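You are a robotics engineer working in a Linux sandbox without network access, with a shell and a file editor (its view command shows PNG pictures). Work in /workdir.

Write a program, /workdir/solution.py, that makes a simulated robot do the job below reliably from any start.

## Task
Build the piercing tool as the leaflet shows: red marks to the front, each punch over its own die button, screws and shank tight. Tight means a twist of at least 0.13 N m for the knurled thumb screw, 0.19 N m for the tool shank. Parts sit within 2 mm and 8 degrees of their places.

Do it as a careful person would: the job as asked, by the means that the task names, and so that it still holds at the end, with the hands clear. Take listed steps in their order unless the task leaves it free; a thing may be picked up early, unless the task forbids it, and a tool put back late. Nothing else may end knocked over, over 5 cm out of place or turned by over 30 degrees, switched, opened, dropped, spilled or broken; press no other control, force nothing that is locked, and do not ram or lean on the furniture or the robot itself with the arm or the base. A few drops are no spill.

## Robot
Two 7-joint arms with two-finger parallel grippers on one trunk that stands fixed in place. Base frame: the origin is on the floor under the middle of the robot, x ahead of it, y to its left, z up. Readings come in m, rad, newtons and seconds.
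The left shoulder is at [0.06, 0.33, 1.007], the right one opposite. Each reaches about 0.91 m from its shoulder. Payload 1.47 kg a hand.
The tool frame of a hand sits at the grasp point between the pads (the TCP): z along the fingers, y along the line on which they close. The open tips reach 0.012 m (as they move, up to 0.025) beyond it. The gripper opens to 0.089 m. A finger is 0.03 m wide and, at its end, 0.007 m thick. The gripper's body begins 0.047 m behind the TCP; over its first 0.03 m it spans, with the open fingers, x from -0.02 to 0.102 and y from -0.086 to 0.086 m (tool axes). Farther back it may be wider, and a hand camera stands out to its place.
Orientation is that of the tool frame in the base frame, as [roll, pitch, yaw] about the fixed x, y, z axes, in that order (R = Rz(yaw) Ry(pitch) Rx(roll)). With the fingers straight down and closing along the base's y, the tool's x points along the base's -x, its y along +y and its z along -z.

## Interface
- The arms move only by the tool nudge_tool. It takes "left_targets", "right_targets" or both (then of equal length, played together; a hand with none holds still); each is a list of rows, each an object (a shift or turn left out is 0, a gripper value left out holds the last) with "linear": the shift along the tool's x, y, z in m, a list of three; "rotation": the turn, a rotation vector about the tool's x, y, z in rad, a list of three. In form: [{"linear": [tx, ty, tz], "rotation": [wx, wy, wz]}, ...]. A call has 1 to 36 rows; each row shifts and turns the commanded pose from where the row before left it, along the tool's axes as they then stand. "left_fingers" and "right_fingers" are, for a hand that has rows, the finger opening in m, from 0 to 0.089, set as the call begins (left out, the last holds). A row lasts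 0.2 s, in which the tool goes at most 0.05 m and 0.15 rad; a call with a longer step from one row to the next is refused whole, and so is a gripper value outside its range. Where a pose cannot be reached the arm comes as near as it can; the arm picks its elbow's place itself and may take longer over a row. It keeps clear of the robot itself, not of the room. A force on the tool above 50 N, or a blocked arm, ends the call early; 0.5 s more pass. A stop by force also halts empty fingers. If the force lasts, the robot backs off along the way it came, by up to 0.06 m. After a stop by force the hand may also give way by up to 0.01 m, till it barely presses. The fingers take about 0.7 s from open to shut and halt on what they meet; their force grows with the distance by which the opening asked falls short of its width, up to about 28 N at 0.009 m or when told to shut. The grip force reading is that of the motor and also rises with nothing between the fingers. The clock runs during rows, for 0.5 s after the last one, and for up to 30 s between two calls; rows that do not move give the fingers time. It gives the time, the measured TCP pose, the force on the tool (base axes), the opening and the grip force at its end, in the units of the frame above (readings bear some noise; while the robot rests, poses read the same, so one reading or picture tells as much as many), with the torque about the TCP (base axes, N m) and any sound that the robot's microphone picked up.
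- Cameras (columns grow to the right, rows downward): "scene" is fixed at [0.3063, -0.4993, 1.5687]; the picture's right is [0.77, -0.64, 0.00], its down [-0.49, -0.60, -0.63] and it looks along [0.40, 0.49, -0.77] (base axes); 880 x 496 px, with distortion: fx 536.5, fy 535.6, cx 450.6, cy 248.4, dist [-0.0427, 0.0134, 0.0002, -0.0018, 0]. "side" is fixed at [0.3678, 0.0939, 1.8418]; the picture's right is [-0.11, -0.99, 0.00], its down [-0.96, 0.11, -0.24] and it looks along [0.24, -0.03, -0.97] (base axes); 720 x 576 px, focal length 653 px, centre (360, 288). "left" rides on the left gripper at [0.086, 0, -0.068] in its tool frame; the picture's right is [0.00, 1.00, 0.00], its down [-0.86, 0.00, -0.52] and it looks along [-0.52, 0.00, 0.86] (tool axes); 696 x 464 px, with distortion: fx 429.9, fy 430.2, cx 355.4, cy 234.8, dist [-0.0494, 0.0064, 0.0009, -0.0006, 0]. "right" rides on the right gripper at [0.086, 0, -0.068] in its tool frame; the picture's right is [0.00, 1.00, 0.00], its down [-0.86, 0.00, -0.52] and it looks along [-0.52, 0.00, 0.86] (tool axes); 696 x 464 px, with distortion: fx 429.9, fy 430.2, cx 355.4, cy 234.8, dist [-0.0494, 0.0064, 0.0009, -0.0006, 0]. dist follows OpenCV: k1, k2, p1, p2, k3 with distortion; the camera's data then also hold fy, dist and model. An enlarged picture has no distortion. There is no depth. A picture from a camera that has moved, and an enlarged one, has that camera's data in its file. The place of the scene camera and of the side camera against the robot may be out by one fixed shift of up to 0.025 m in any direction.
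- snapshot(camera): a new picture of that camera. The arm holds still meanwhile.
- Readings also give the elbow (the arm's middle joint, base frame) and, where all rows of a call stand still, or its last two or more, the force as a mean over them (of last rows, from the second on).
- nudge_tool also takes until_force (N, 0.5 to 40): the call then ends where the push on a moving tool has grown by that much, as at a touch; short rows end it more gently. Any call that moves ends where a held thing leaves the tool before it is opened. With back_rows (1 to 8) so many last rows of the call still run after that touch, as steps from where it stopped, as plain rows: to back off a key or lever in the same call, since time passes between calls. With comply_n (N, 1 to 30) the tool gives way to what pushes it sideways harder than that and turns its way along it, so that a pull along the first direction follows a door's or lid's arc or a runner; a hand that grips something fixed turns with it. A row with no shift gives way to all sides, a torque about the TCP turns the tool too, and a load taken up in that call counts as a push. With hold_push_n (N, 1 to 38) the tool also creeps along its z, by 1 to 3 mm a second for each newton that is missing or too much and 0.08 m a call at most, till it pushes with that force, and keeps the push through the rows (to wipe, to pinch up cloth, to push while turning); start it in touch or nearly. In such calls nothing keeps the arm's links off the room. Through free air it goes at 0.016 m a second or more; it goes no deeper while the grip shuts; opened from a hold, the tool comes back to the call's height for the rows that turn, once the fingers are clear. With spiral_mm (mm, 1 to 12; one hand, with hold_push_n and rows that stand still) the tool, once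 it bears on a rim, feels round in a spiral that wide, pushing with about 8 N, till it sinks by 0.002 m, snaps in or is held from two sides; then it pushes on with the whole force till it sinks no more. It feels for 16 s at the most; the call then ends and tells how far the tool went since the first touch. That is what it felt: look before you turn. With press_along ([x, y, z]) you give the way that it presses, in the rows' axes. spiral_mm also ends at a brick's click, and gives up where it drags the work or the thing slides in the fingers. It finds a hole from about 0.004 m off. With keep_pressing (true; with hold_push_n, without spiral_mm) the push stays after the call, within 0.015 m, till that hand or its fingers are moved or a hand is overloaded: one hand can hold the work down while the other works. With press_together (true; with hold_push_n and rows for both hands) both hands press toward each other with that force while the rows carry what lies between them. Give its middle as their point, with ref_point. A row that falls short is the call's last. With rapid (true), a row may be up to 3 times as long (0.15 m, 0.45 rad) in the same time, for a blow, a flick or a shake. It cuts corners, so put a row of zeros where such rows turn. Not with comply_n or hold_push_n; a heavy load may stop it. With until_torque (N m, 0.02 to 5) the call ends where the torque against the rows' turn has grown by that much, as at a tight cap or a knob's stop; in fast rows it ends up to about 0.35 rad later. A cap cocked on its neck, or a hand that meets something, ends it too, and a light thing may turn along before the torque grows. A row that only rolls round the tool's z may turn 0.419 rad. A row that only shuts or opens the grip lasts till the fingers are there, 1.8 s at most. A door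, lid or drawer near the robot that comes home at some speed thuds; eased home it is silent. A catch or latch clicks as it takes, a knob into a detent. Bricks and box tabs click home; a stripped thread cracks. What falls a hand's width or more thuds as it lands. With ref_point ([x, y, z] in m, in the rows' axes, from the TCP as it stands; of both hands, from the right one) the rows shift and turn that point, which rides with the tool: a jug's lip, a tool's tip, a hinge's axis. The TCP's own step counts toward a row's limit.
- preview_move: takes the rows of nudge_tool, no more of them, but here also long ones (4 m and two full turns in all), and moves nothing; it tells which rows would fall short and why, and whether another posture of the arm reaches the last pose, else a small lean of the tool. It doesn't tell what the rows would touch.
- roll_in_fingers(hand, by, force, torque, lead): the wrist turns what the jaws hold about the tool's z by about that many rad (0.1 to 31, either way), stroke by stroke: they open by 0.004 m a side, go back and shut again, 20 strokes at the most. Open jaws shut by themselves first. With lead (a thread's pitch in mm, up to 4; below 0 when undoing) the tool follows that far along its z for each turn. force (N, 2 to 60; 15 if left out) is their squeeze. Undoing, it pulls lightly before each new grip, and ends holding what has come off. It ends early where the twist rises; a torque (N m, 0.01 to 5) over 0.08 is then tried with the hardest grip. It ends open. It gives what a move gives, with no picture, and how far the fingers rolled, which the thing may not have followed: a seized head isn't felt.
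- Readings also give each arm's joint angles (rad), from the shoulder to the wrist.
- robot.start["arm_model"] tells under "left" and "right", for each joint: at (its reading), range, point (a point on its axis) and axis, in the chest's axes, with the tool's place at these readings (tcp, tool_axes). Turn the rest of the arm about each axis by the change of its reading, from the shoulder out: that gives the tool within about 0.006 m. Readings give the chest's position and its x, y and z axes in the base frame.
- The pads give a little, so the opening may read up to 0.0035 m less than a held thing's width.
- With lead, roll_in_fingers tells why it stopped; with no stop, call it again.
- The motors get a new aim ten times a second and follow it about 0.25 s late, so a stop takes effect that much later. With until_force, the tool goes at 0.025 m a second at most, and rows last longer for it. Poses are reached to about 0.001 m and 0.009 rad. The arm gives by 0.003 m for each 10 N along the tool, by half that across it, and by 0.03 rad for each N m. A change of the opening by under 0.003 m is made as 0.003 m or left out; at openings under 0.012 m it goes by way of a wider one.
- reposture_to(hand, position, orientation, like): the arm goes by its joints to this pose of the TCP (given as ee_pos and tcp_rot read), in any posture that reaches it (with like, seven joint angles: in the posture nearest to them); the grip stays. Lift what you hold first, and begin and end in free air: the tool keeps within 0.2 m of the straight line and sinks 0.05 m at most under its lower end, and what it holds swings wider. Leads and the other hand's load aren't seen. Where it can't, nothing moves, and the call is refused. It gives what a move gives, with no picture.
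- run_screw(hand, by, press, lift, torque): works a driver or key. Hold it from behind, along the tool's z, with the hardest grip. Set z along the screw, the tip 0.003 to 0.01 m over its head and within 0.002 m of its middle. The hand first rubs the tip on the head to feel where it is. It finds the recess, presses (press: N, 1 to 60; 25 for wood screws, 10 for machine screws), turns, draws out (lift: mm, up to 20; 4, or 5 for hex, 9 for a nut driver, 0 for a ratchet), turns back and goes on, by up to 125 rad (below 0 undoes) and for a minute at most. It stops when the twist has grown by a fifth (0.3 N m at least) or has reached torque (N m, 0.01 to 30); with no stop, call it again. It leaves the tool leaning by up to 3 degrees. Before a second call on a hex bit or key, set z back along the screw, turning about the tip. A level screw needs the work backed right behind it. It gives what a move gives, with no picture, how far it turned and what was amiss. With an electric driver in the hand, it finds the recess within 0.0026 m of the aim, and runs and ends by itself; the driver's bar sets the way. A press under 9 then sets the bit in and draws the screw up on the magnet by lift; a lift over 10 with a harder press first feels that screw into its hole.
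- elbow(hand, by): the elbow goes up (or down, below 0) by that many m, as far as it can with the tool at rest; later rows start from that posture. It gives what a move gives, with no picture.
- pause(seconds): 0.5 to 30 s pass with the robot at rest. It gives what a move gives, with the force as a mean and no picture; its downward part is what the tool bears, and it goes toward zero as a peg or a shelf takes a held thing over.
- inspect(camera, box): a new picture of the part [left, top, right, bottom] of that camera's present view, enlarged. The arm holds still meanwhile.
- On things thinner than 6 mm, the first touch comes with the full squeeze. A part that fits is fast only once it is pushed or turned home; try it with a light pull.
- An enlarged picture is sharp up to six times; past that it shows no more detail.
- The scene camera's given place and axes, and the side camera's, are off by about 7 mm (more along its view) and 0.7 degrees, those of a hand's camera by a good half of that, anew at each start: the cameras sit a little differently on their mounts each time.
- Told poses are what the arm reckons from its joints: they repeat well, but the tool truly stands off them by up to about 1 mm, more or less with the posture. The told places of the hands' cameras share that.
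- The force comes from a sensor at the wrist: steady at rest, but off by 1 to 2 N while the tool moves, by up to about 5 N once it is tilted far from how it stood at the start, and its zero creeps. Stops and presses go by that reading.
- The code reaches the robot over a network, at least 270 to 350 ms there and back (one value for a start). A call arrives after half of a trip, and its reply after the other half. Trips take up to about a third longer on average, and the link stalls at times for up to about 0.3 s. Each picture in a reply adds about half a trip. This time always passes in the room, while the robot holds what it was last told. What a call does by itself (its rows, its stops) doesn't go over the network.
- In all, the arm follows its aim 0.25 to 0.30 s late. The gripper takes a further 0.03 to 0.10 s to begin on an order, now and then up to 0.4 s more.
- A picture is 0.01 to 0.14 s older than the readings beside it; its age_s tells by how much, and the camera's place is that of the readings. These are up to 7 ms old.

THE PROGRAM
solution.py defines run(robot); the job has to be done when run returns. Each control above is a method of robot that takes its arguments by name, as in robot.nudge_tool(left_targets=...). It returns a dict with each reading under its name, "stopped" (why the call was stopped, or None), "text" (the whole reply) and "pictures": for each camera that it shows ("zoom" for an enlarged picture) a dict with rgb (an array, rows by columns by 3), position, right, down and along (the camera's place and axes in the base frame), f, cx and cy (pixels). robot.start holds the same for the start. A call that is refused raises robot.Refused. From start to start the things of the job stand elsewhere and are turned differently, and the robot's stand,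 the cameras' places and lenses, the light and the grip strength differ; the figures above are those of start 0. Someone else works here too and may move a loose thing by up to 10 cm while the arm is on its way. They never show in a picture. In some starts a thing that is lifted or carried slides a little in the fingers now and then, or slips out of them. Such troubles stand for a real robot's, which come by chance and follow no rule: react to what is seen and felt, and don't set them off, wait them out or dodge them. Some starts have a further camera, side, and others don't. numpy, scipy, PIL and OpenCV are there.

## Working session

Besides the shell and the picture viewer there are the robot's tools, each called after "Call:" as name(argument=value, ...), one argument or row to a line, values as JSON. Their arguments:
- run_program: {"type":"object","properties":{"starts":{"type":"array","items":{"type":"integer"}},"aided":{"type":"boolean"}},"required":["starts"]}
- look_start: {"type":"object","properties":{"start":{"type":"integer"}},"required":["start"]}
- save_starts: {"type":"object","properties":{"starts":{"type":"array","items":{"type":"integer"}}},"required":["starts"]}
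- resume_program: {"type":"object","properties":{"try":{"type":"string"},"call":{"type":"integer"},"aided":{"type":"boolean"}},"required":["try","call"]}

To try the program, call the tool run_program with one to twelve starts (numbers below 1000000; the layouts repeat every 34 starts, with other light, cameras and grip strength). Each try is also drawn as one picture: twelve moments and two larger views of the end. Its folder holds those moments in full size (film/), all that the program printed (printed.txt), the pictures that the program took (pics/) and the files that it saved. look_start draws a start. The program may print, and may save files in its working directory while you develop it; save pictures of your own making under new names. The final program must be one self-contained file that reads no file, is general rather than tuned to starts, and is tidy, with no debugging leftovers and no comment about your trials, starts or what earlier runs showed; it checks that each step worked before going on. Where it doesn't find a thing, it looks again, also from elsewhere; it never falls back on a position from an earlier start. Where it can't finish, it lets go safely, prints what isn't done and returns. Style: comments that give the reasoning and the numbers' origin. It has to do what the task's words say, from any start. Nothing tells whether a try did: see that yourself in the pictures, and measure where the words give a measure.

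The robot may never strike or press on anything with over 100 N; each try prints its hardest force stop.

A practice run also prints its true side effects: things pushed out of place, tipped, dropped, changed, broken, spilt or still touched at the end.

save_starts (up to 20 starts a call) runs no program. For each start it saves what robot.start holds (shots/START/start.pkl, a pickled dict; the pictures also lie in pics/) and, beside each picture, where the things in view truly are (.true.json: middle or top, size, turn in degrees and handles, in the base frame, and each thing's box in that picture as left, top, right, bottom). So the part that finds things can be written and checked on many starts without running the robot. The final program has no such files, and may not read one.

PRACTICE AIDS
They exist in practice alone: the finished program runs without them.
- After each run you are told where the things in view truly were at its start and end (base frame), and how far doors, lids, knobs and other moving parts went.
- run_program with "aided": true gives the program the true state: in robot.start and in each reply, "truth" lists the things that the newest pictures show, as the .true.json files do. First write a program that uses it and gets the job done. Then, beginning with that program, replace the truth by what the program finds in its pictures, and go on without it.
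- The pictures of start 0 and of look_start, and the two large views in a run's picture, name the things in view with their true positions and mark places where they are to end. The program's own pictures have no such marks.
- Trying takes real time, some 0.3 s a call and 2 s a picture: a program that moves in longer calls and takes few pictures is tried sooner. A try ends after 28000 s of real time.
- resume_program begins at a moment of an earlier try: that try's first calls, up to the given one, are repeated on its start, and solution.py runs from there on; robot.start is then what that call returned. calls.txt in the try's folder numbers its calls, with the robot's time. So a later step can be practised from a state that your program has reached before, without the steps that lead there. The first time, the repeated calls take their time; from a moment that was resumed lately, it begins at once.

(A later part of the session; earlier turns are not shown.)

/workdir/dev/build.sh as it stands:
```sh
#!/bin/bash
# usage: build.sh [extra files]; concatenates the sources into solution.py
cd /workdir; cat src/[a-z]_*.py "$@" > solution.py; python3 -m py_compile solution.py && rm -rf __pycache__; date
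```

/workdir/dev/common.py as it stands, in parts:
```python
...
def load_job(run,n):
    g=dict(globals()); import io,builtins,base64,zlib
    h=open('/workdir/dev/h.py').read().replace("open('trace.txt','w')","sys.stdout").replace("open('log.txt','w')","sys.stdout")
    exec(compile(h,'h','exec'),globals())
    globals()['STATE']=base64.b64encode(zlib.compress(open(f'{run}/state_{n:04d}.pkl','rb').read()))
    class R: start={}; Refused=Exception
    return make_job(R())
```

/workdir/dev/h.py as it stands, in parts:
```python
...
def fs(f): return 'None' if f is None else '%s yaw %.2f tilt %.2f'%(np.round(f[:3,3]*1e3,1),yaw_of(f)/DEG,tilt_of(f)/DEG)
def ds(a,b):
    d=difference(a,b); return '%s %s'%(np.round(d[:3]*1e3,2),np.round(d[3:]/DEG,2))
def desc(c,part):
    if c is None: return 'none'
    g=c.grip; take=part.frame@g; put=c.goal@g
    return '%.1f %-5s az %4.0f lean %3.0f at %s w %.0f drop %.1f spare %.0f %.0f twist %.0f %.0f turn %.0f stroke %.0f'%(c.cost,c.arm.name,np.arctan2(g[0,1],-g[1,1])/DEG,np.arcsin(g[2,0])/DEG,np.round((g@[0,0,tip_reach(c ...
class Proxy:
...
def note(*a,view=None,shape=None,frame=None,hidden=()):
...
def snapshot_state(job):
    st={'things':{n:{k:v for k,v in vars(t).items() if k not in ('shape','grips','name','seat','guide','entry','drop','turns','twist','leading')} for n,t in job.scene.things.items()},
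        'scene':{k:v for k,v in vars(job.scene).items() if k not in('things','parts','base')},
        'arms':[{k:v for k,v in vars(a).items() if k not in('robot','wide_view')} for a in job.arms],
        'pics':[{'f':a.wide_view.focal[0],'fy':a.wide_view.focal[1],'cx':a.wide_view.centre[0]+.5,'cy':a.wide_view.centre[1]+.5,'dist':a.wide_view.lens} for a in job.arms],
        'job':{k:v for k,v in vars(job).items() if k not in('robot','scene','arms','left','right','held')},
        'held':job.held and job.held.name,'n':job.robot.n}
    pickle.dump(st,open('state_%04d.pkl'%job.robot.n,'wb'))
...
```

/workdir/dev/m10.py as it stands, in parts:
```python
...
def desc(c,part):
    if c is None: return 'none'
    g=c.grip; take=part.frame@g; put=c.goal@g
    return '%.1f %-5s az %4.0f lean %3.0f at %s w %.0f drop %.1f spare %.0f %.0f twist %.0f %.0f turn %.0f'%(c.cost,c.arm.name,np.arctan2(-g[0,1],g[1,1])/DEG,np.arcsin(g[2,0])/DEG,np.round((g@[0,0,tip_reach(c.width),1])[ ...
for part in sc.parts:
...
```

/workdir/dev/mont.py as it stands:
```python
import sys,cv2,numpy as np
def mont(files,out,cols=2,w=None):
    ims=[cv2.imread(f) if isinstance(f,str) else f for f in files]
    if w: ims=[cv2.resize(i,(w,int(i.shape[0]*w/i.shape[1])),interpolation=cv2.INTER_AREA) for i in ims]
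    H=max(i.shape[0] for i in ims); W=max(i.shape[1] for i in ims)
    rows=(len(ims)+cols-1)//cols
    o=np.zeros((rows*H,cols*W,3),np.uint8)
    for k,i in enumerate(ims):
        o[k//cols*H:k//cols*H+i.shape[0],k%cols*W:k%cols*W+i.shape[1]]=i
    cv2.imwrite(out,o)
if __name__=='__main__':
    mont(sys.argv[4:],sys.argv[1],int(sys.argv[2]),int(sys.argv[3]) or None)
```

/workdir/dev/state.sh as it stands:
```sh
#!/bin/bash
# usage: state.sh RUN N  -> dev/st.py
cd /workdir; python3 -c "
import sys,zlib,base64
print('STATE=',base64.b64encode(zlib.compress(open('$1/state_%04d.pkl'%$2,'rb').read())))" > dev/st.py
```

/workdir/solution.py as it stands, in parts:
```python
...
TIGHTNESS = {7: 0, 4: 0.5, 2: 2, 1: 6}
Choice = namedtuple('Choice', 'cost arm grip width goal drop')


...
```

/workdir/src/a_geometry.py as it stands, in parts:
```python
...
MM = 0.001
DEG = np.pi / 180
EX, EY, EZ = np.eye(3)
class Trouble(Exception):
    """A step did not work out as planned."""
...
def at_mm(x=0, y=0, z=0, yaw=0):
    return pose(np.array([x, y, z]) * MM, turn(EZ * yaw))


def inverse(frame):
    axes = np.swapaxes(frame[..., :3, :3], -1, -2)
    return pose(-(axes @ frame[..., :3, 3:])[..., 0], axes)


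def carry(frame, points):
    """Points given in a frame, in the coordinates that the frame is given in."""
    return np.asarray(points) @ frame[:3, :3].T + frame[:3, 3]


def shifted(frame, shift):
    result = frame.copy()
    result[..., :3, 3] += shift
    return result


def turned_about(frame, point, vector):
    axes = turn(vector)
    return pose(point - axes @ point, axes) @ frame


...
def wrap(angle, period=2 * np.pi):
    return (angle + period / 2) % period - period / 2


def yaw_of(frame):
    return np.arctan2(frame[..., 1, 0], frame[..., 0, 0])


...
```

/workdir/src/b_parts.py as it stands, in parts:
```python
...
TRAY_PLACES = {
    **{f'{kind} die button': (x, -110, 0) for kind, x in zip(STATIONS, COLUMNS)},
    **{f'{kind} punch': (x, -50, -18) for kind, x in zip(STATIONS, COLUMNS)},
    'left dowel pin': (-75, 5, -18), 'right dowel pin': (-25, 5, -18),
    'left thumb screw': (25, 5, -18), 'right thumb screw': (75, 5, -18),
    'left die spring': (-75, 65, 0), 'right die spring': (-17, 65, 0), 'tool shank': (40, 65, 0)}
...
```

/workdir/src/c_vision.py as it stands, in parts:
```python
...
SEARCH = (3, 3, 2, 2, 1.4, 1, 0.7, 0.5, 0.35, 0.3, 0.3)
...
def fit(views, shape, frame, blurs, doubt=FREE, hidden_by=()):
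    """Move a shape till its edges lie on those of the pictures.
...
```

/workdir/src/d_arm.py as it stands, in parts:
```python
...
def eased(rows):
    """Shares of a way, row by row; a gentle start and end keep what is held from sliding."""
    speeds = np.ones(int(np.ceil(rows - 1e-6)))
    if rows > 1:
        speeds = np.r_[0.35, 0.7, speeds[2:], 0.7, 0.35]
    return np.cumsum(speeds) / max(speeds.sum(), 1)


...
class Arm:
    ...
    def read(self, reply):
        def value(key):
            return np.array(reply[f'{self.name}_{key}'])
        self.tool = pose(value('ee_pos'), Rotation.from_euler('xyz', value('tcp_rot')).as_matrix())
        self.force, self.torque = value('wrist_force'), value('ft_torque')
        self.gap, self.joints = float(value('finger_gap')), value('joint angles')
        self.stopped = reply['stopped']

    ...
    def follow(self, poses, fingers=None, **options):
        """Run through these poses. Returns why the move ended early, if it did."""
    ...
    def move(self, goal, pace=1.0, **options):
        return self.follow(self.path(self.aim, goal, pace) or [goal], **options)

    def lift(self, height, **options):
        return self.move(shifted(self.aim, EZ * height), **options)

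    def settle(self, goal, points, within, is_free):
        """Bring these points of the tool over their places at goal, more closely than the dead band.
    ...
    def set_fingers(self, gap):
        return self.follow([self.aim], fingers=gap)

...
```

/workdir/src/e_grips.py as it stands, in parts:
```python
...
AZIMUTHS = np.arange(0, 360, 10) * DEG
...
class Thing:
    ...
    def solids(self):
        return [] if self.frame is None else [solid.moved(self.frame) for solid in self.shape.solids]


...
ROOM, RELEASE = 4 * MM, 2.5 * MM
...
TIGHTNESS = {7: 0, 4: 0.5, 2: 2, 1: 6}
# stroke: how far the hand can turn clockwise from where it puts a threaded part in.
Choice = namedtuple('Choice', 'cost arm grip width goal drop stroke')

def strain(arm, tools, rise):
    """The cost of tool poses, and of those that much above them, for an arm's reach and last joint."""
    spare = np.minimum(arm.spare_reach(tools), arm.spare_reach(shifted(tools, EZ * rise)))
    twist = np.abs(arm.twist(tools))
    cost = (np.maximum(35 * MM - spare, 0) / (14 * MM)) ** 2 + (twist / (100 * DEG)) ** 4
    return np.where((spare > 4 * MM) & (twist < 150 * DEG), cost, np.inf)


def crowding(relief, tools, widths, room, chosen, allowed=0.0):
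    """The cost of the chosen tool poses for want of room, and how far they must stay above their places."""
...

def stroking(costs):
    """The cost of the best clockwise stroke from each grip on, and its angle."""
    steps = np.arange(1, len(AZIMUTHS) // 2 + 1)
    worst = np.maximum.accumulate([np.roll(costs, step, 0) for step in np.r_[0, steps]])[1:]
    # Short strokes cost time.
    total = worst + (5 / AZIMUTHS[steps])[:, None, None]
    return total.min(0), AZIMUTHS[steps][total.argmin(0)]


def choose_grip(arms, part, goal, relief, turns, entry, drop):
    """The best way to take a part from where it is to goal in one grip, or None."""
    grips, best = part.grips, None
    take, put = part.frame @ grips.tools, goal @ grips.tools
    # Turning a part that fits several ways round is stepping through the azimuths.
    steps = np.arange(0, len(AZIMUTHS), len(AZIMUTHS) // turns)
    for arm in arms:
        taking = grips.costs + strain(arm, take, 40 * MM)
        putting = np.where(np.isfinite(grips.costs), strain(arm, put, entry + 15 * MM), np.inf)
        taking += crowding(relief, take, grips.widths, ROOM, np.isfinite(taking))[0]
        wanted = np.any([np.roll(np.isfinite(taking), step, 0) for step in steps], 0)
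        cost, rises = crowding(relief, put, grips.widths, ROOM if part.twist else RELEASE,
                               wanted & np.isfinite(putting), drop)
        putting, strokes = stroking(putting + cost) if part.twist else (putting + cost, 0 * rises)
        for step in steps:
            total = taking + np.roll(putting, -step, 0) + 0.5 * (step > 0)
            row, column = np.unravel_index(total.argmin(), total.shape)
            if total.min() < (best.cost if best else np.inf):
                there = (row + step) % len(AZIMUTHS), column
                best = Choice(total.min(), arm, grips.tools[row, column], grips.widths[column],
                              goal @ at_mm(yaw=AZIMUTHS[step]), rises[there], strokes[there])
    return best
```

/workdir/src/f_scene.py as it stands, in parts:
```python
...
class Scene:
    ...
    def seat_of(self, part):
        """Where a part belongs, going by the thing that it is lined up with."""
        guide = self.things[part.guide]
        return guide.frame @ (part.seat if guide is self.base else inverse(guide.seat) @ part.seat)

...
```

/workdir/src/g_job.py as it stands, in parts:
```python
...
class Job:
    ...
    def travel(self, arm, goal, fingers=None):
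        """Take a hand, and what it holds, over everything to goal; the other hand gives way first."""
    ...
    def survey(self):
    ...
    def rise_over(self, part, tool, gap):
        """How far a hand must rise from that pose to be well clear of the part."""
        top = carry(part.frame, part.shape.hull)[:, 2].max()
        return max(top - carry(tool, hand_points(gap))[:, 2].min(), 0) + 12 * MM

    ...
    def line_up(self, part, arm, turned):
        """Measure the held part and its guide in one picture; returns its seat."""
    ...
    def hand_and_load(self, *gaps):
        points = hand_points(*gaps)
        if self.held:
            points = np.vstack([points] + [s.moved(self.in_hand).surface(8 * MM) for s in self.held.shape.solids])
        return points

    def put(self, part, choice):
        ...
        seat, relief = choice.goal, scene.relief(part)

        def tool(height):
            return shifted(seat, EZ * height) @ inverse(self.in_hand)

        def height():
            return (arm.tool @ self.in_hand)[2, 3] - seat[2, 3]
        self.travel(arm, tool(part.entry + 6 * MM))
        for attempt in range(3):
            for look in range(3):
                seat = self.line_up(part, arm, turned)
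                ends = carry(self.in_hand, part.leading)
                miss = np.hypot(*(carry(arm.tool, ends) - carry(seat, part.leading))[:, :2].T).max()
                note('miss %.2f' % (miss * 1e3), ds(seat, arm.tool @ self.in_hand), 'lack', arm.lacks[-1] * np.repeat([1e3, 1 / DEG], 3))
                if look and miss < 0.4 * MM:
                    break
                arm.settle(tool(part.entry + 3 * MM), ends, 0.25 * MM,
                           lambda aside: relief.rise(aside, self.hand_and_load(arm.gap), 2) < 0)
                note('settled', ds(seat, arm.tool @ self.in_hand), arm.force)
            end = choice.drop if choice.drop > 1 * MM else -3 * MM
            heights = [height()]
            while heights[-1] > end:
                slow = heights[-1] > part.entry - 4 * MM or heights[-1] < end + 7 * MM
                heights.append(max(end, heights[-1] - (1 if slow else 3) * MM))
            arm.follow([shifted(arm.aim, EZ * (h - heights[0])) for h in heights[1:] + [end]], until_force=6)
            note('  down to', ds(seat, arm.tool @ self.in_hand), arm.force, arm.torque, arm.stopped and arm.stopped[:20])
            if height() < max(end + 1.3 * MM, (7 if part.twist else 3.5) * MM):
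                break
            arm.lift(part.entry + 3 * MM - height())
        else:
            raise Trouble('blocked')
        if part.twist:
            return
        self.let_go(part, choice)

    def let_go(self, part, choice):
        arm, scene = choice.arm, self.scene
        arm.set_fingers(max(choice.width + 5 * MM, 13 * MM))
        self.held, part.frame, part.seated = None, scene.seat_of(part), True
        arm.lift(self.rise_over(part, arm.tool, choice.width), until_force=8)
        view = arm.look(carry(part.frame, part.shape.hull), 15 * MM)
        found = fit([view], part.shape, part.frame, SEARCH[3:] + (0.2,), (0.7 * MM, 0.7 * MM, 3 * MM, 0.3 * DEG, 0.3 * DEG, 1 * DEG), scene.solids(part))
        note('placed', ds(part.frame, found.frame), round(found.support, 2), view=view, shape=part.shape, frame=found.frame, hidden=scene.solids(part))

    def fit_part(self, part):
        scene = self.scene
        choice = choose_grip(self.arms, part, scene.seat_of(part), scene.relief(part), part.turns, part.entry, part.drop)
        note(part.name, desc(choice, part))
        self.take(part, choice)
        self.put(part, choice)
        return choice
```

```bash
cd /workdir && cat > dev/m18.py <<'E'
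exec(open('/workdir/dev/common.py').read())
for dy in (0,):
  job=load_job('runs/019_start2',122); sc=job.scene
  for t in sc.things.values():
    if t.frame is not None: t.frame=shifted(t.frame,EY*dy)
  for part in sc.parts[4:10]:
    relief=sc.relief(part); goal=sc.seat_of(part); g=part.grips
    if part.twist:
      put=goal@g.tools
      cr=crowding(relief,put,g.widths,ROOM,np.ones(g.costs.shape,bool))[0]
      for k in range(len(g.widths)):
        if k%3==1 and k%2: continue
        l=round(np.arcsin(g.tools[0,k][2,0])/DEG)
        if l%10: continue
        row=lambda c:''.join('.' if not np.isfinite(v) else str(min(9,int(v))) for v in np.roll(c,9))
        print('%2d %d'%(l,k%3),row(cr[:,k]),*[row(strain(a,put[:,k],0.0)) for a in job.arms])
    part.frame=goal; part.seated=True
E
python3 dev/m18.py
```

```text
 0 0 0....00000000000000....0000000000000 .................................... ....................................
 0 2 0....00000000000000....0000000000000 .................................... ....................................
10 0 02....200000000026....00000000000000 ........41000000000000124........... ....................................
10 2 02....200000000022....00000000000000 ........42000000000000125........... ....................................
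20 0 002..................000000000000000 ........20000000000000004........... .................200000001..........
20 2 00....62000000006....600000000000000 ........20000000000000014........... .................310000012..........
30 0 000.................2000000000000000 ........20000000000000004........... ...............4000000000004........
30 2 002..................000000000000000 ........20000000000000004........... ................10000000000.........
40 0 0002................000.06260.000000 ........20000000000000004........... ...............2000000000001........
40 2 000.................0000000000000000 ........20000000000000004........... ...............2000000000001........
50 0 ...................0000.......00.... ........2000000000000000............ ...............0000000000000........
50 2 ...................2000.......00.... ........2000000000000000............ ...............0000000000000........
```

```bash
cd /workdir && python3 - <<'E'
p='src/e_grips.py'; s=open(p).read()
a=s.index("def stroking(")
s=s[:a]+'''def choose_grip(arms, part, goal, relief, turns, entry, drop):
    """The best way to take a part from where it is to goal in one grip, or None."""
    grips, best = part.grips, None
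    take, put = part.frame @ grips.tools, goal @ grips.tools
    # Turning a part that fits several ways round is stepping through the azimuths.
    steps = np.arange(0, len(AZIMUTHS), len(AZIMUTHS) // turns)
    for arm in arms:
        taking = grips.costs + strain(arm, take, 40 * MM)
        putting = np.where(np.isfinite(grips.costs), strain(arm, put, entry + 15 * MM), np.inf)
        taking += crowding(relief, take, grips.widths, ROOM, np.isfinite(taking))[0]
        wanted = np.any([np.roll(np.isfinite(taking), step, 0) for step in steps], 0)
        cost, rises = crowding(relief, put, grips.widths, RELEASE, wanted & np.isfinite(putting), drop)
        for step in steps:
            total = taking + np.roll(putting + cost, -step, 0) + 0.5 * (step > 0)
            row, column = np.unravel_index(total.argmin(), total.shape)
            if total.min() < (best.cost if best else np.inf):
                best = Choice(total.min(), arm, grips.tools[row, column], grips.widths[column],
                              goal @ at_mm(yaw=AZIMUTHS[step]), rises[(row + step) % len(AZIMUTHS), column])
    return best


def choose_stroke(arms, part, relief):
    """The best way to turn a threaded part where it stands, or None."""
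    grips, best = part.grips, None
    tools, steps = part.frame @ grips.tools, np.arange(len(AZIMUTHS) // 2 + 1)
    crowded = crowding(relief, tools, grips.widths, ROOM, np.isfinite(grips.costs))[0]
    for arm in arms:
        costs = 0.3 * grips.costs + crowded + strain(arm, tools, 0)
        # A stroke is as good as the worst of its poses, and short ones cost time.
        total = np.maximum.accumulate([np.roll(costs, step, 0) for step in steps])[1:]
        total += 8 / AZIMUTHS[steps[1:], None, None]
        step, row, column = np.unravel_index(total.argmin(), total.shape)
        if total.min() < (best.cost if best else np.inf):
            best = Stroke(total.min(), arm, grips.tools[row, column], grips.widths[column], AZIMUTHS[step + 1])
    return best
'''
s=s.replace('''# stroke: how far the hand can turn clockwise from where it puts a threaded part in.
Choice = namedtuple('Choice', 'cost arm grip width goal drop stroke')''','''Choice = namedtuple('Choice', 'cost arm grip width goal drop')
Stroke = namedtuple('Stroke', 'cost arm grip width angle')''')
open(p,'w').write(s)
p='dev/h.py'; s=open(p).read()
s=s.replace("turn %.0f stroke %.0f'%(","turn %.0f'%(").replace(",c.stroke/DEG)",")")
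open(p,'w').write(s)

p='src/g_job.py'; s=open(p).read()
a=s.index("        for attempt in range(3):\n            for look"); b=s.index("    def let_go(")
s=s[:a]+'''        for attempt in range(3):
            for look in range(3):
                seat = self.line_up(part, arm, turned)
                ends = carry(self.in_hand, part.leading)
                miss = np.hypot(*(carry(arm.tool, ends) - carry(seat, part.leading))[:, :2].T).max()
                note('miss %.2f' % (miss * 1e3), ds(seat, arm.tool @ self.in_hand), 'lack', arm.lacks[-1] * np.repeat([1e3, 1 / DEG], 3))
                if look and miss < 0.5 * MM:
                    break
                arm.settle(tool(part.entry + 3 * MM), ends, 0.3 * MM,
                           lambda aside: relief.rise(aside, self.hand_and_load(arm.gap), 2) < 0)
            if part.name in SKEW and attempt == 0:
                arm.move(shifted(arm.aim, np.array(SKEW[part.name]) * MM))
            end = choice.drop if choice.drop > 1 * MM else -3 * MM
            heights = [height()]
            while heights[-1] > end:
                slow = heights[-1] > part.entry - 4 * MM or heights[-1] < end + 7 * MM
                heights.append(max(end, heights[-1] - (1 if slow else 3) * MM))
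            arm.follow([shifted(arm.aim, EZ * (h - heights[0])) for h in heights[1:] + [end]], until_force=6)
            note('  down to', ds(seat, arm.tool @ self.in_hand), arm.force, arm.stopped and arm.stopped[:20])
            if height() < max(end + 1.3 * MM, 3.5 * MM):
                break
            arm.follow([arm.aim] * 2, hold_push_n=8, spiral_mm=3, press_along=(-arm.tool[2, :3]).tolist())
            note('  spiral', ds(seat, arm.tool @ self.in_hand), arm.force, arm.stopped, self.robot.last['text'].split('\\n')[-1][:250])
            arm.aim = arm.tool
            if height() < max(end + 1.3 * MM, 3.5 * MM):
                break
            arm.lift(part.entry + 3 * MM - height())
        else:
            raise Trouble('blocked')
        if part.name == 'tool shank':
            centre = (arm.tool @ self.in_hand)[:3, 3]
            arm.follow([turned_about(arm.aim, centre, -EZ * a * DEG) for a in range(5, 45, 5)], until_torque=0.3)
            note('first turn', ds(seat, arm.tool @ self.in_hand), arm.force, arm.torque, arm.stopped)
        self.let_go(part, choice)
        if part.twist:
            self.tighten(part)

    def tighten(self, part):
        stroke = choose_stroke(self.arms, part, self.scene.relief(part))
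        arm, gap = stroke.arm, stroke.width + 2 * ROOM
        note('stroke', stroke.cost, arm.name, stroke.angle / DEG, np.arcsin(stroke.grip[2, 0]) / DEG, stroke.grip[:3, 3] * 1e3)
        grip = part.frame @ stroke.grip
        rise = self.rise_over(part, grip, stroke.width)
        self.travel(arm, shifted(grip, EZ * rise), gap)

        def look():
            view = arm.look(carry(part.frame, part.shape.hull))
            found = fit([view], part.shape, part.frame, SEARCH[3:] + (0.2,), (1.5 * MM, 1.5 * MM, 1 * MM, 0.1 * DEG, 0.1 * DEG, 1e-4), self.scene.solids(part))
            note('screw', ds(self.scene.seat_of(part), found.frame), round(found.support, 2), view=view, shape=part.shape, frame=found.frame, hidden=self.scene.solids(part))
            part.frame = found.frame
        look()
        grip = part.frame @ stroke.grip
        centre = part.frame[:3, 3]
        arm.move(grip, until_force=8)
        sweep = [turned_about(grip, centre, -EZ * stroke.angle * share) for share in eased(stroke.angle / 0.145)]

        def twist():
            return (arm.torque + np.cross(arm.tool[:3, 3] - centre, arm.force))[2]
        for count in range(40):
            arm.set_fingers(0)
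            t0, f0, g0 = twist(), arm.force, arm.gap
            arm.follow(sweep, until_torque=0.3)
            t1, f1, stop = twist(), arm.force, arm.stopped
            done = -wrap(yaw_of(arm.tool @ inverse(grip)))
            arm.set_fingers(gap)
            note('stroke %d gap %.1f turned %.0f twist %.3f %.3f %.3f' % (count, g0 * 1e3, done / DEG, t0, t1, twist()), f0, f1, arm.force, stop and stop[:100])
            tight = t1 - twist() > 1.5 * part.twist
            if tight:
                break
            arm.follow([turned_about(grip, centre, -EZ * done * (1 - share)) for share in eased(done / 0.145)])
            if count % 3 == 0:
                look()
        arm.lift(rise)
        look()

'''+s[b:]
open(p,'w').write(s)
E
cat > dev/e5.py <<'E'
SKEW={'right dowel pin':(1.5,1,0),'die plate':(-1.5,1.5,0),'oblong die button':(1.5,-1.5,0),'right thumb screw':(2,1,0)}
@guarded
def run(job):
    if job.scene.base.frame is None:
        job.survey()
        for th in job.scene.things.values():
            if th.name not in TRAY_PLACES: note(th.name,fs(th.frame))
        for a in job.arms: note(a.name,ds(a.told_mount,a.mount))
    for part in job.scene.parts:
        if part.seated: continue
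        snapshot_state(job); job.fit_part(part)
    snapshot_state(job)
E
python3 - <<'E'
import pickle,glob
print([ (s,) for s in sorted(glob.glob('/workdir/runs/*/state_0033.pkl'))])
E
rm -f dev/st.py; dev/build.sh dev/h.py dev/e5.py
```

```text
[('/workdir/runs/012_start2/state_0033.pkl',), ('/workdir/runs/017_start2/state_0033.pkl',), ('/workdir/runs/018_start2/state_0033.pkl',), ('/workdir/runs/019_start2/state_0033.pkl',)]
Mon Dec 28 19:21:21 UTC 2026
```

View /workdir/v/top0.png

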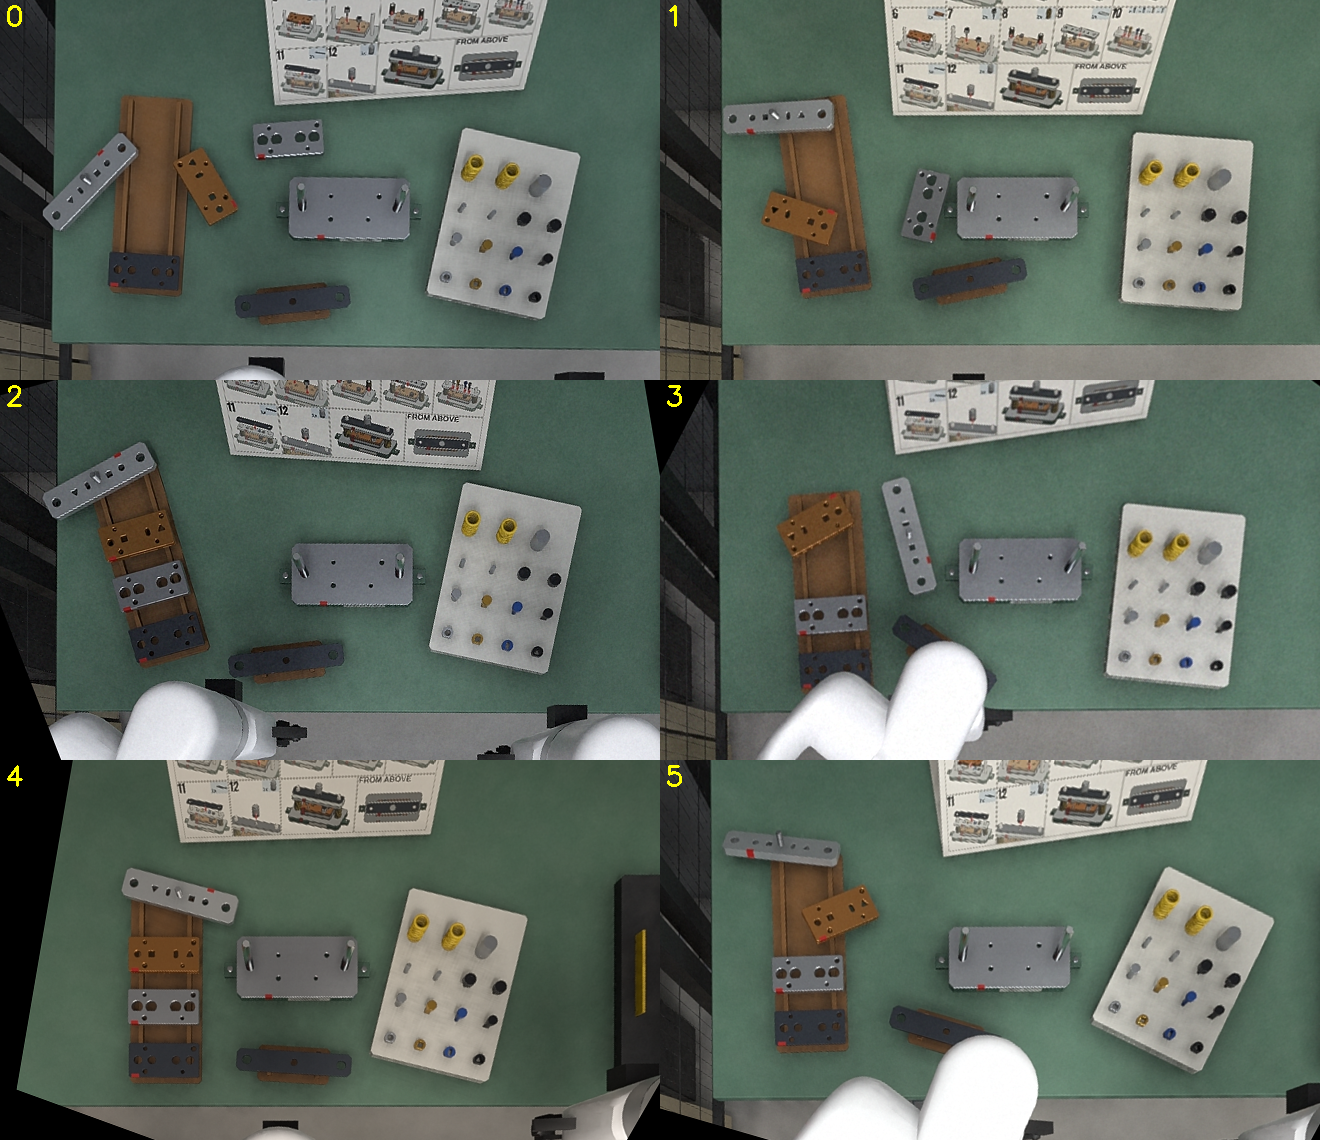

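```bash
cd /workdir && grep -l "true.json" dev/*.py; cat > dev/m19.py <<'E'
exec(open('/workdir/dev/common.py').read())
job=load_job('runs/019_start2',33); sc=job.scene
def truth(s):
    T={}
    for f in glob.glob(f'shots/{s}/pics/*.true.json'):
        d=json.load(open(f)); d=d if isinstance(d,list) else d['things']
        for t in d: T.setdefault(t['name'],t)
    return T
for s in range(17):
    T=truth(s); print(s,*['%s (%.3f %.3f %.0f t%d)'%(n[:4],*T[n]['centre'][:2],wrap(T[n]['yaw']+90,360),T[n]['tilt']) for n in('packing plate','die plate','stripper plate','punch holder','backing plate')])
E
python3 dev/m19.py
```

```text
dev/m1.py
0 pack (0.603 0.369 -3 t0) die  (0.828 0.133 5 t0) stri (0.745 0.269 121 t10) punc (0.749 0.463 -136 t8) back (0.555 0.122 6 t0)
1 pack (0.606 0.338 8 t0) die  (0.716 0.183 75 t11) stri (0.692 0.391 162 t0) punc (0.860 0.430 -1 t10) back (0.592 0.109 11 t0)
2 pack (0.606 0.336 16 t0) die  (0.688 0.360 16 t0) stri (0.771 0.385 16 t0) punc (0.861 0.447 -152 t0) back (0.568 0.138 7 t0)
3 pack (0.551 0.335 4 t0) die  (0.637 0.340 4 t0) stri (0.784 0.365 -152 t0) punc (0.771 0.212 105 t0) back (0.572 0.155 -34 t0)
4 pack (0.557 0.350 0 t0) die  (0.643 0.350 0 t0) stri (0.729 0.349 0 t0) punc (0.825 0.323 165 t0) back (0.553 0.135 -4 t0)
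5 pack (0.597 0.360 1 t0) die  (0.683 0.362 1 t0) stri (0.783 0.309 28 t14) punc (0.899 0.406 -8 t25) back (0.588 0.135 -17 t0)
6 pack (0.572 0.272 13 t0) die  (0.704 0.209 35 t4) stri (0.816 0.075 -166 t0) punc (0.895 0.391 -46 t3) back (0.556 0.035 14 t0)
7 pack (0.587 0.331 4 t0) die  (0.658 0.192 8 t0) stri (0.784 0.210 -104 t0) punc (0.925 0.360 104 t2) back (0.574 -0.011 16 t0)
8 pack (0.553 0.427 -8 t0) die  (0.638 0.414 -8 t0) stri (0.891 0.412 -180 t0) punc (0.740 0.471 165 t9) back (0.561 0.101 8 t0)
9 pack (0.663 0.326 -6 t0) die  (0.749 0.317 -6 t0) stri (0.818 0.277 -5 t11) punc (0.741 0.125 -90 t14) back (0.562 0.032 2 t0)
10 pack (0.565 0.450 -11 t0) die  (0.649 0.368 172 t13) stri (0.753 0.325 149 t10) punc (0.873 0.421 174 t28) back (0.572 0.100 5 t0)
11 pack (0.603 0.395 -15 t0) die  (0.704 0.193 68 t0) stri (0.796 0.437 46 t11) punc (0.827 0.147 -180 t0) back (0.572 0.008 -29 t0)
12 pack (0.635 0.375 -10 t0) die  (0.719 0.360 -10 t0) stri (0.784 0.278 -12 t12) punc (0.898 0.349 -100 t21) back (0.621 0.147 -29 t0)
13 pack (0.602 0.430 -2 t0) die  (0.688 0.427 -2 t0) stri (0.774 0.424 -2 t0) punc (0.758 0.284 72 t0) back (0.596 0.090 -3 t0)
14 pack (0.571 0.391 -7 t0) die  (0.647 0.195 -15 t0) stri (0.742 0.370 -7 t0) punc (0.816 0.310 177 t10) back (0.551 0.120 -8 t0)
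15 pack (0.541 0.320 -1 t0) die  (0.800 0.207 156 t3) stri (0.662 0.135 111 t0) punc (0.761 0.392 137 t9) back (0.544 -0.019 -6 t0)
16 pack (0.548 0.290 8 t0) die  (0.627 0.381 12 t11) stri (0.715 0.198 158 t4) punc (0.869 0.366 100 t8) back (0.548 0.077 4 t0)
```

```bash
cd /workdir && for r in runs/*; do echo $r $(ls $r | grep -E "pkl" | tr '\n' ' '); done; dev/state.sh runs/018_start2 33 && dev/build.sh dev/st.py dev/h.py dev/e5.py
```

```text
runs/002_start0
runs/003_start0 log.pkl
runs/004_start2 log.pkl
runs/005_start0
runs/006_start0
runs/007_start0 log.pkl
runs/008_start0 log.pkl
runs/009_start0 log.pkl
runs/010_start2 views.pkl
runs/011_start2 views.pkl
runs/012_start2 state_0033.pkl state_0060.pkl state_0091.pkl state_0119.pkl state_0142.pkl views.pkl
runs/013_start2 views.pkl
runs/014_start2 views.pkl
runs/015_start2 views.pkl
runs/016_start2 views.pkl
runs/017_start2 state_0033.pkl views.pkl
runs/018_start2 state_0033.pkl views.pkl
runs/019_start2 state_0033.pkl state_0055.pkl state_0073.pkl state_0096.pkl state_0122.pkl views.pkl
runs/020_start2 sides.pkl views.pkl
runs/021_start2 state_0122.pkl views.pkl
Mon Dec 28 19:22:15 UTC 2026
```

Call:
resume_program(
  try="runs/018_start2",
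  call=33,
  aided=true,
)

```text
start 2: the program ran to its end; ended at 300 s after 110 calls; force stops 0; side effects: none; picture: runs/022_start2/film.png
truly, at the start (base frame, m): packing plate middle [0.606, 0.336, 0.761], turned -74.0 degrees; die plate middle [0.688, 0.36, 0.764], turned -74.0 degrees; stripper plate middle [0.771, 0.385, 0.764], turned -74.0 degrees; punch holder middle [0.861, 0.447, 0.775], turned 118.0 degrees; backing plate middle [0.568, 0.138, 0.762], turned -83.0 degrees; round die button middle [0.614, -0.127, 0.77], turned -102.0 degrees; round punch middle [0.671, -0.139, 0.772], turned -102.0 degrees; square die button middle [0.603, -0.176, 0.77], turned -102.0 degrees; square punch middle [0.661, -0.188, 0.772], turned -102.0 degrees; oblong die button middle [0.593, -0.225, 0.77], turned -102.0 degrees; oblong punch middle [0.651, -0.237, 0.772], turned -102.0 degrees; triangular die button middle [0.583, -0.274, 0.77], turned -102.0 degrees; triangular punch middle [0.641, -0.286, 0.772], turned -102.0 degrees; dowel pin middle [0.725, -0.15, 0.769], turned -102.0 degrees; die spring middle [0.784, -0.163, 0.792], turned -102.0 degrees; dowel pin middle [0.715, -0.199, 0.769], turned -102.0 degrees
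truly, at the end (base frame, m): packing plate middle [0.711, 0.03, 0.765], turned -91.0 degrees; die plate middle [0.711, 0.031, 0.774], turned -91.0 degrees; stripper plate middle [0.771, 0.385, 0.764], turned -74.0 degrees; punch holder middle [0.861, 0.447, 0.775], turned 118.0 degrees; backing plate middle [0.568, 0.138, 0.762], turned -83.0 degrees; round die button middle [0.614, -0.127, 0.77], turned -102.0 degrees; round punch middle [0.671, -0.139, 0.772], turned -102.0 degrees; square die button middle [0.603, -0.176, 0.77], turned -102.0 degrees; square punch middle [0.661, -0.188, 0.772], turned -102.0 degrees; oblong die button middle [0.593, -0.225, 0.77], turned -102.0 degrees; oblong punch middle [0.651, -0.237, 0.772], turned -102.0 degrees; triangular die button middle [0.583, -0.274, 0.77], turned -102.0 degrees; triangular punch middle [0.641, -0.286, 0.772], turned -102.0 degrees; dowel pin middle [0.693, 0.062, 0.774], turned -102.0 degrees; die spring middle [0.784, -0.163, 0.792], turned -102.0 degrees; dowel pin middle [0.729, -0.019, 0.774], turned -102.0 degrees
^^
  File "solution.py", line 1413, in fit_part
    self.take(part, choice)
    ~~~~~~~~~^^^^^^^^^^^^^^
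  File "solution.py", line 1270, in take
    self.travel(arm, shifted(grip, EZ * rise), choice.width + 2 * ROOM)
    ~~~~~~~~~~~^^^^^^^^^^^^^^^^^^^^^^^^^^^^^^^^^^^^^^^^^^^^^^^^^^^^^^^^
  File "solution.py", line 1198, in travel
    self.travel(other, other.park)
    ~~~~~~~~~~~^^^^^^^^^^^^^^^^^^^
  File "solution.py", line 1213, in travel
    raise Trouble(f'the {arm.name} hand did not get where it should ({arm.stopped})')
<run_path>.Trouble: the left hand did not get where it should (None)
```

```bash
cd /workdir && cat $(ls -d runs/* | tail -1)/log.txt | grep -vE "^[0-9]+ (held|guide|down|shut|up) " | cut -c1-260
```

```text
33 left dowel pin 0.1 right az  120 lean  15 at [ 0.  0. 29.] w 8 drop 0.0 spare 103 50 twist -4 2 turn -0
35 seen [-0.13 -0.59 -0.  ] [ 0.03 -0.02 -0.01] 0.66
41 miss 0.54 [-0.04  0.53 18.48] [-0.14 -0.33  0.01] lack [-0.04 -0.36  0.3   0.02  0.02 -0.05]
44 miss 0.41 [ 0.23  0.34 15.04] [0.07 0.08 0.05] lack [-0.03 -0.12  0.18  0.04  0.05 -0.01]
45   down to [-0.25  0.02 -0.54] [0.1  0.13 0.07] [-2.  -1.5  4.3] None
48 placed [-0.2  -0.24 -0.53] [ 0.05 -0.06 -0.01] 0.73
48 right dowel pin 1.4 left  az   50 lean  40 at [ 2.  2. 35.] w 8 drop 0.0 spare 29 116 twist 21 21 turn -0
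51 seen [0.12 0.44 0.07] [ 0.04 -0.05 -0.04] 0.7
57 miss 1.09 [-0.11 -1.08 18.32] [ 0.42 -0.69  0.01] lack [-0.33  0.33  0.36 -0.01 -0.13 -0.01]
60 miss 0.23 [-0.1   0.21 15.06] [ 0.19 -0.03 -0.04] lack [ 0.01  0.39 -0.2  -0.05 -0.05  0.  ]
62   down to [-0.41  2.62 11.76] [ 0.36 -0.11 -0.06] [-0.7 -1.4  0.4] stopped in row 10 (l
63   spiral [-1.4  -2.82  4.06] [-0.07 -0.62 -0.33] [-0.6 -2.4  1.2] stopped in row 2 (left hand): it sank and bears again, or is held from two sides; the commanded pose is now the measured one stopped in row 2 (left hand): it sank and bears again, or is held 
65 miss 4.86 [-3.03 -3.8   4.05] [-0.92  0.25 -0.42] lack [ 0.23  0.31 -0.09 -0.01 -0.12 -0.03]
68 miss 0.58 [-0.5  0.3 15.4] [-0.21 -0.01  0.14] lack [ 0.06  0.49  0.31  0.09 -0.    0.03]
72 miss 0.06 [ 0.03 -0.05 15.  ] [-0.02 -0.1  -0.41] lack [-0.18  0.17 -0.2  -0.06 -0.08  0.01]
73   down to [ 0.08 -0.45 11.32] [-0.1  -0.08 -0.45] [-1.2 -1.6  0.3] stopped in row 9 (le
74   spiral [-2.81 -3.73  3.23] [-0.1  -0.88 -0.97] [-0.6 -1.8  0.1] stopped in row 2 (left hand): it sank and bears again, or is held from two sides; the commanded pose is now the measured one stopped in row 2 (left hand): it sank and bears again, or is held 
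77 placed [-0.01  0.73  0.15] [-0.06 -0.02 -0.  ] 0.7
77 packing plate 3.3 left  az    0 lean  20 at [22.  0.  6.] w 56 drop 1.1 spare 188 34 twist 81 71 turn -0
79 seen [-1.03 -0.32  0.79] [ 1.41  0.55 -0.05] 0.76
85 miss 0.45 [-0.09  0.37 41.34] [ 0.14 -1.    0.09] lack [ 0.29  0.16  0.52 -0.06 -0.14 -0.02]
90 miss 0.68 [-0.61  0.28 38.26] [ 0.06 -0.25 -0.  ] lack [ 0.39  0.66  0.41  0.02 -0.1   0.  ]
94 miss 0.68 [-0.32  0.44 38.51] [-0.03  0.14 -0.19] lack [ 0.49  0.61  0.42 -0.04 -0.14  0.07]
98   down to [-0.09 -0.22  2.34] [-0.2  -0.35  0.08] [-2.3 -1.2 -2.3] None
101 placed [-0.89  0.77 -0.62] [ 0.01 -0.06  0.29] 0.78
101 die plate 1.7 left  az    0 lean  15 at [0. 0. 5.] w 56 drop 1.3 spare 113 34 twist 83 71 turn -0
103 seen [-0.48 -0.24  1.15] [ 0.17  0.26 -0.2 ] 0.84
109 miss 0.87 [ 0.23 -0.66 34.55] [ 0.21 -0.26 -0.21] lack [ 0.28  0.37  0.47 -0.02 -0.07 -0.01]
117 miss 0.89 [-0.28  0.61 31.97] [-0.02  0.21  0.29] lack [ 0.58  0.46  0.25  0.03 -0.12 -0.02]
120 miss 0.69 [-0.25  0.49 32.06] [ 0.11 -0.3  -0.19] lack [ 0.29  0.44  0.03 -0.04 -0.1  -0.05]
123   down to [-1.84 -1.83 28.07] [-0.05  0.09 -0.12] [-0.3 -0.5 -3.4] stopped in row 9 (le
124   spiral [-1.13  1.06 27.94] [-0.11  0.49 -1.05] [-1.3 -0.1  3.2] None chest axes: [[1.0, 0.0, 0.0001], [0.0, 1.0, 0.0], [-0.0001, 0.0, 1.0]]
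126 miss 2.96 [ 0.66  2.5  31.73] [ 0.19  0.08 -0.47] lack [ 0.04  0.56 -0.03  0.   -0.09 -0.04]
130 miss 1.12 [-0.88  0.57 31.92] [ 0.11 -0.27  0.15] lack [ 0.35  0.69  0.24 -0.01 -0.08 -0.03]
136 miss 0.61 [-0.24  0.47 31.95] [ 0.2  -0.12 -0.11] lack [ 0.36  0.25 -0.11 -0.   -0.05  0.01]
138   down to [-0.77  0.03  3.6 ] [ 0.2   0.44 -0.01] [-0.1 -0.7 -4.8] stopped in row 20 (l
139   spiral [-1.07 -0.57  1.76] [ 1.8   2.19 -1.68] [ 7.3 -7.  -4.3] None chest axes: [[1.0, 0.0, -0.0003], [0.0, 1.0, 0.0002], [0.0003, -0.0002, 1.0]]
142 placed [-1.16  0.61 -0.33] [ 0.03 -0.07 -1.13] 0.78
142 round die button 4.1 right az  130 lean  40 at [-5.  6. 16.] w 17 drop 8.3 spare 277 103 twist -15 -14 turn -0
143 Traceback (most recent call last):
  File "solution.py", line 1483, in run
    try: body(job)
         ~~~~^^^^^
  File "solution.py", line 1497, in run
    snapshot_state(job); job.fit_part(part)
                         ~~~~~~~~~~~~^^^^^^
  File "solution.py", line 1413, in fit_part
    self.take(part, choice)
    ~~~~~~~~~^^^^^^^^^^^^^^
  File "solution.py", line 1270, in take
    self.travel(arm, shifted(grip, EZ * rise), choice.width + 2 * ROOM)
    ~~~~~~~~~~~^^^^^^^^^^^^^^^^^^^^^^^^^^^^^^^^^^^^^^^^^^^^^^^^^^^^^^^^
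  File "solution.py", line 1198, in travel
    self.travel(other, other.park)
    ~~~~~~~~~~~^^^^^^^^^^^^^^^^^^^
  File "solution.py", line 1213, in travel
    raise Trouble(f'the {arm.name} hand did not get where it should ({arm.stopped})')
<run_path>.Trouble: the left hand did not get where it should (None)
```

```bash
cd /workdir && grep -E "^(6[1-5]|7[2-6]|12[2-5]|13[7-9]|14[0-3]) " runs/022_start2/trace.txt | cut -c1-420; grep -E "^(65|68|72) " runs/022_start2/log.txt; python3 dev/mont.py v/t.png 3 500 runs/022_start2/n0065_held.jpg runs/022_start2/n0072_held.jpg runs/022_start2/n0072_guide.jpg runs/022_start2/n0136_held.jpg runs/022_start2/n0136_guide.jpg runs/022_start2/n0142_placed.jpg
```

```text
61 118.9 nudge l 1 {} [723.1 -10.2 816.9] [ 0.2   0.84  0.31  1.61 -0.03  0.06 -0.34] F [-0.7 -1.5 -0.4] T [ 0.09 -0.15  0.16] gap 0.0082 
62 121.7 nudge l 16 {'until_force': 6} [723.6 -10.6 813.4] [ 0.2   0.85  0.31  1.61 -0.04  0.05 -0.34] F [-0.7 -1.4  0.4] T [ 0.06 -0.15  0.15] gap 0.0082 stopped in row 10 (left hand): the force on the tool changed by as much as was asked; the commanded pose now lies on the row's line, as far along as the tool got
63 129.1 nudge l 2 {'hold_push_n': 8, 'spiral_mm': 3, 'press_along': [-0.6388480523811821, 0.006610530064433129, 0.7693045345382007]} [718.6  -9.1 805.7] [ 0.18  0.86  0.34  1.62 -0.04  0.03 -0.35] F [-0.6 -2.4  1.2] T [ 0.09 -0.17  0.16] gap 0.0082 the left tool went since the first touch: [-0.0057, 0.0018, -0.0079] | stopped in row 2 (left hand): it sank and bears again, or is held from two sides; the commanded pos
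64 130.2 nudge l 1 {} [718.6  -9.1 806. ] [ 0.18  0.86  0.33  1.62 -0.04  0.05 -0.35] F [  6.7  -6.7 -11.9] T [ 0.09 -0.28  0.2 ] gap 0.0082 
73 142.0 nudge l 15 {'until_force': 6} [721.4 -11.8 813.1] [ 0.18  0.86  0.33  1.61 -0.04  0.04 -0.35] F [-1.2 -1.6  0.3] T [ 0.09 -0.18  0.19] gap 0.0082 stopped in row 9 (left hand): the force on the tool changed by as much as was asked; the commanded pose now lies on the row's line, as far along as the tool got
74 150.5 nudge l 2 {'hold_push_n': 8, 'spiral_mm': 3, 'press_along': [-0.644217687237691, -0.0027478071186998188, 0.7648372513196247]} [718.2  -8.1 804.9] [ 0.14  0.87  0.37  1.64 -0.05  0.01 -0.37] F [-0.6 -1.8  0.1] T [ 0.05 -0.22  0.17] gap 0.0082 the left tool went since the first touch: [-0.0037, 0.0038, -0.0082] | stopped in row 2 (left hand): it sank and bears again, or is held from two sides; the commanded po
75 151.8 nudge l 1 {'left_fingers': 0.013000000000000001} [718.2  -8.1 804.8] [ 0.14  0.87  0.37  1.64 -0.05  0.01 -0.37] F [-1.2 -1.4 -0.2] T [ 0.07 -0.21  0.19] gap 0.0129 
76 154.0 nudge l 1 {'until_force': 8} [718.4  -8.1 836.6] [ 0.13  0.81  0.38  1.65 -0.04  0.06 -0.36] F [-1.  -1.3 -0.4] T [ 0.04 -0.2   0.16] gap 0.0129 
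122 230.7 nudge l 1 {} [710.5  36.9 825.2] [ 0.02  1.05  0.62  1.04 -0.31  1.06 -1.09] F [-0.8 -0.8 -4.7] T [ 0.15 -0.12  0.03] gap 0.0562 
123 233.3 nudge l 20 {'until_force': 6} [709.9  36.8 821.1] [ 0.03  1.05  0.61  1.04 -0.31  1.06 -1.09] F [-0.3 -0.5 -3.4] T [ 0.08 -0.03  0.01] gap 0.0562 stopped in row 9 (left hand): the force on the tool changed by as much as was asked; the commanded pose now lies on the row's line, as far along as the tool got
124 250.8 nudge l 2 {'hold_push_n': 8, 'spiral_mm': 3, 'press_along': [-0.2619092681495244, -0.0005719655016471203, 0.9650923313926214]} [712.9  35.9 821. ] [ 0.05  1.07  0.59  0.99 -0.3   1.09 -1.11] F [-1.3 -0.1  3.2] T [0.23 0.1  0.04] gap 0.0562 the left tool went since the first touch: [0.0023, -0.0003, -0.0002]
125 252.8 nudge l 1 {} [713.5  34.6 824.7] [ 0.05  1.06  0.59  1.   -0.3   1.08 -1.1 ] F [-0.8  0.1 -5.2] T [ 0.01 -0.14  0.03] gap 0.0562 
137 268.7 nudge l 2 {} [711.6  34.9 824.9] [ 0.04  1.05  0.59  1.03 -0.29  1.06 -1.1 ] F [-1.  -0.6 -5.5] T [ 0.1  -0.16  0.04] gap 0.0562 
138 273.5 nudge l 20 {'until_force': 6} [711.6  35.7 796.6] [ 0.05  1.09  0.57  1.04 -0.3   1.02 -1.1 ] F [-0.1 -0.7 -4.8] T [ 0.13 -0.05  0.  ] gap 0.0562 stopped in row 20 (left hand): the force on the tool changed by as much as was asked; the commanded pose now lies on the row's line, as far along as the tool got
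139 291.0 nudge l 2 {'hold_push_n': 8, 'spiral_mm': 3, 'press_along': [-0.25514725906347346, 0.003473737209091027, 0.9668959661422729]} [710.4  35.2 794.9] [ 0.07  1.06  0.55  1.07 -0.31  0.99 -1.11] F [ 7.3 -7.  -4.3] T [ 0.19 -0.23  0.53] gap 0.0562 the left tool went since the first touch: [-0.0017, -0.0005, -0.002]
140 293.1 nudge l 1 {'left_fingers': 0.061} [710.4  35.1 794.9] [ 0.07  1.06  0.54  1.07 -0.31  0.99 -1.11] F [-0.5 -0.5 -0.3] T [ 0.06 -0.09  0.02] gap 0.0608 
141 294.9 nudge l 1 {'until_force': 8} [707.6  37.9 816.6] [ 0.06  1.03  0.56  1.06 -0.3   1.04 -1.13] F [-0.4 -0.8  0. ] T [ 0.13 -0.07  0.01] gap 0.0608 
143 300.3 nudge l 18 {} [ 424.3  383.6 1040.5] [-0.59 -0.63  0.34  2.43  0.31  1.07 -0.42] F [-0.2 -0.3 -0.6] T [ 0.03 -0.05  0.01] gap 0.0608 
65 held [-0.5  -0.77  0.02] [ 0.02  0.03 -0.03] 0.61 [0.3  0.37 0.89]
65 guide [-0.21  0.48 -0.07] [-0.    0.    0.07] 0.83 [0.15 0.17 0.47]
65 miss 4.86 [-3.03 -3.8   4.05] [-0.92  0.25 -0.42] lack [ 0.23  0.31 -0.09 -0.01 -0.12 -0.03]
68 held [-0.49 -0.75 -0.08] [-0.15  0.15 -0.02] 0.56 [0.22 0.27 0.89]
68 guide [-0.19  0.41 -0.02] [0.   0.   0.07] 0.72 [0.23 0.19 0.66]
68 miss 0.58 [-0.5  0.3 15.4] [-0.21 -0.01  0.14] lack [ 0.06  0.49  0.31  0.09 -0.    0.03]
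72 held [-0.42 -0.68 -0.04] [-0.04  0.07 -0.03] 0.57 [0.19 0.27 0.89]
72 guide [0.13 0.71 0.1 ] [ 0.   -0.    0.09] 0.69 [0.21 0.18 0.62]
72 miss 0.06 [ 0.03 -0.05 15.  ] [-0.02 -0.1  -0.41] lack [-0.18  0.17 -0.2  -0.06 -0.08  0.01]
```

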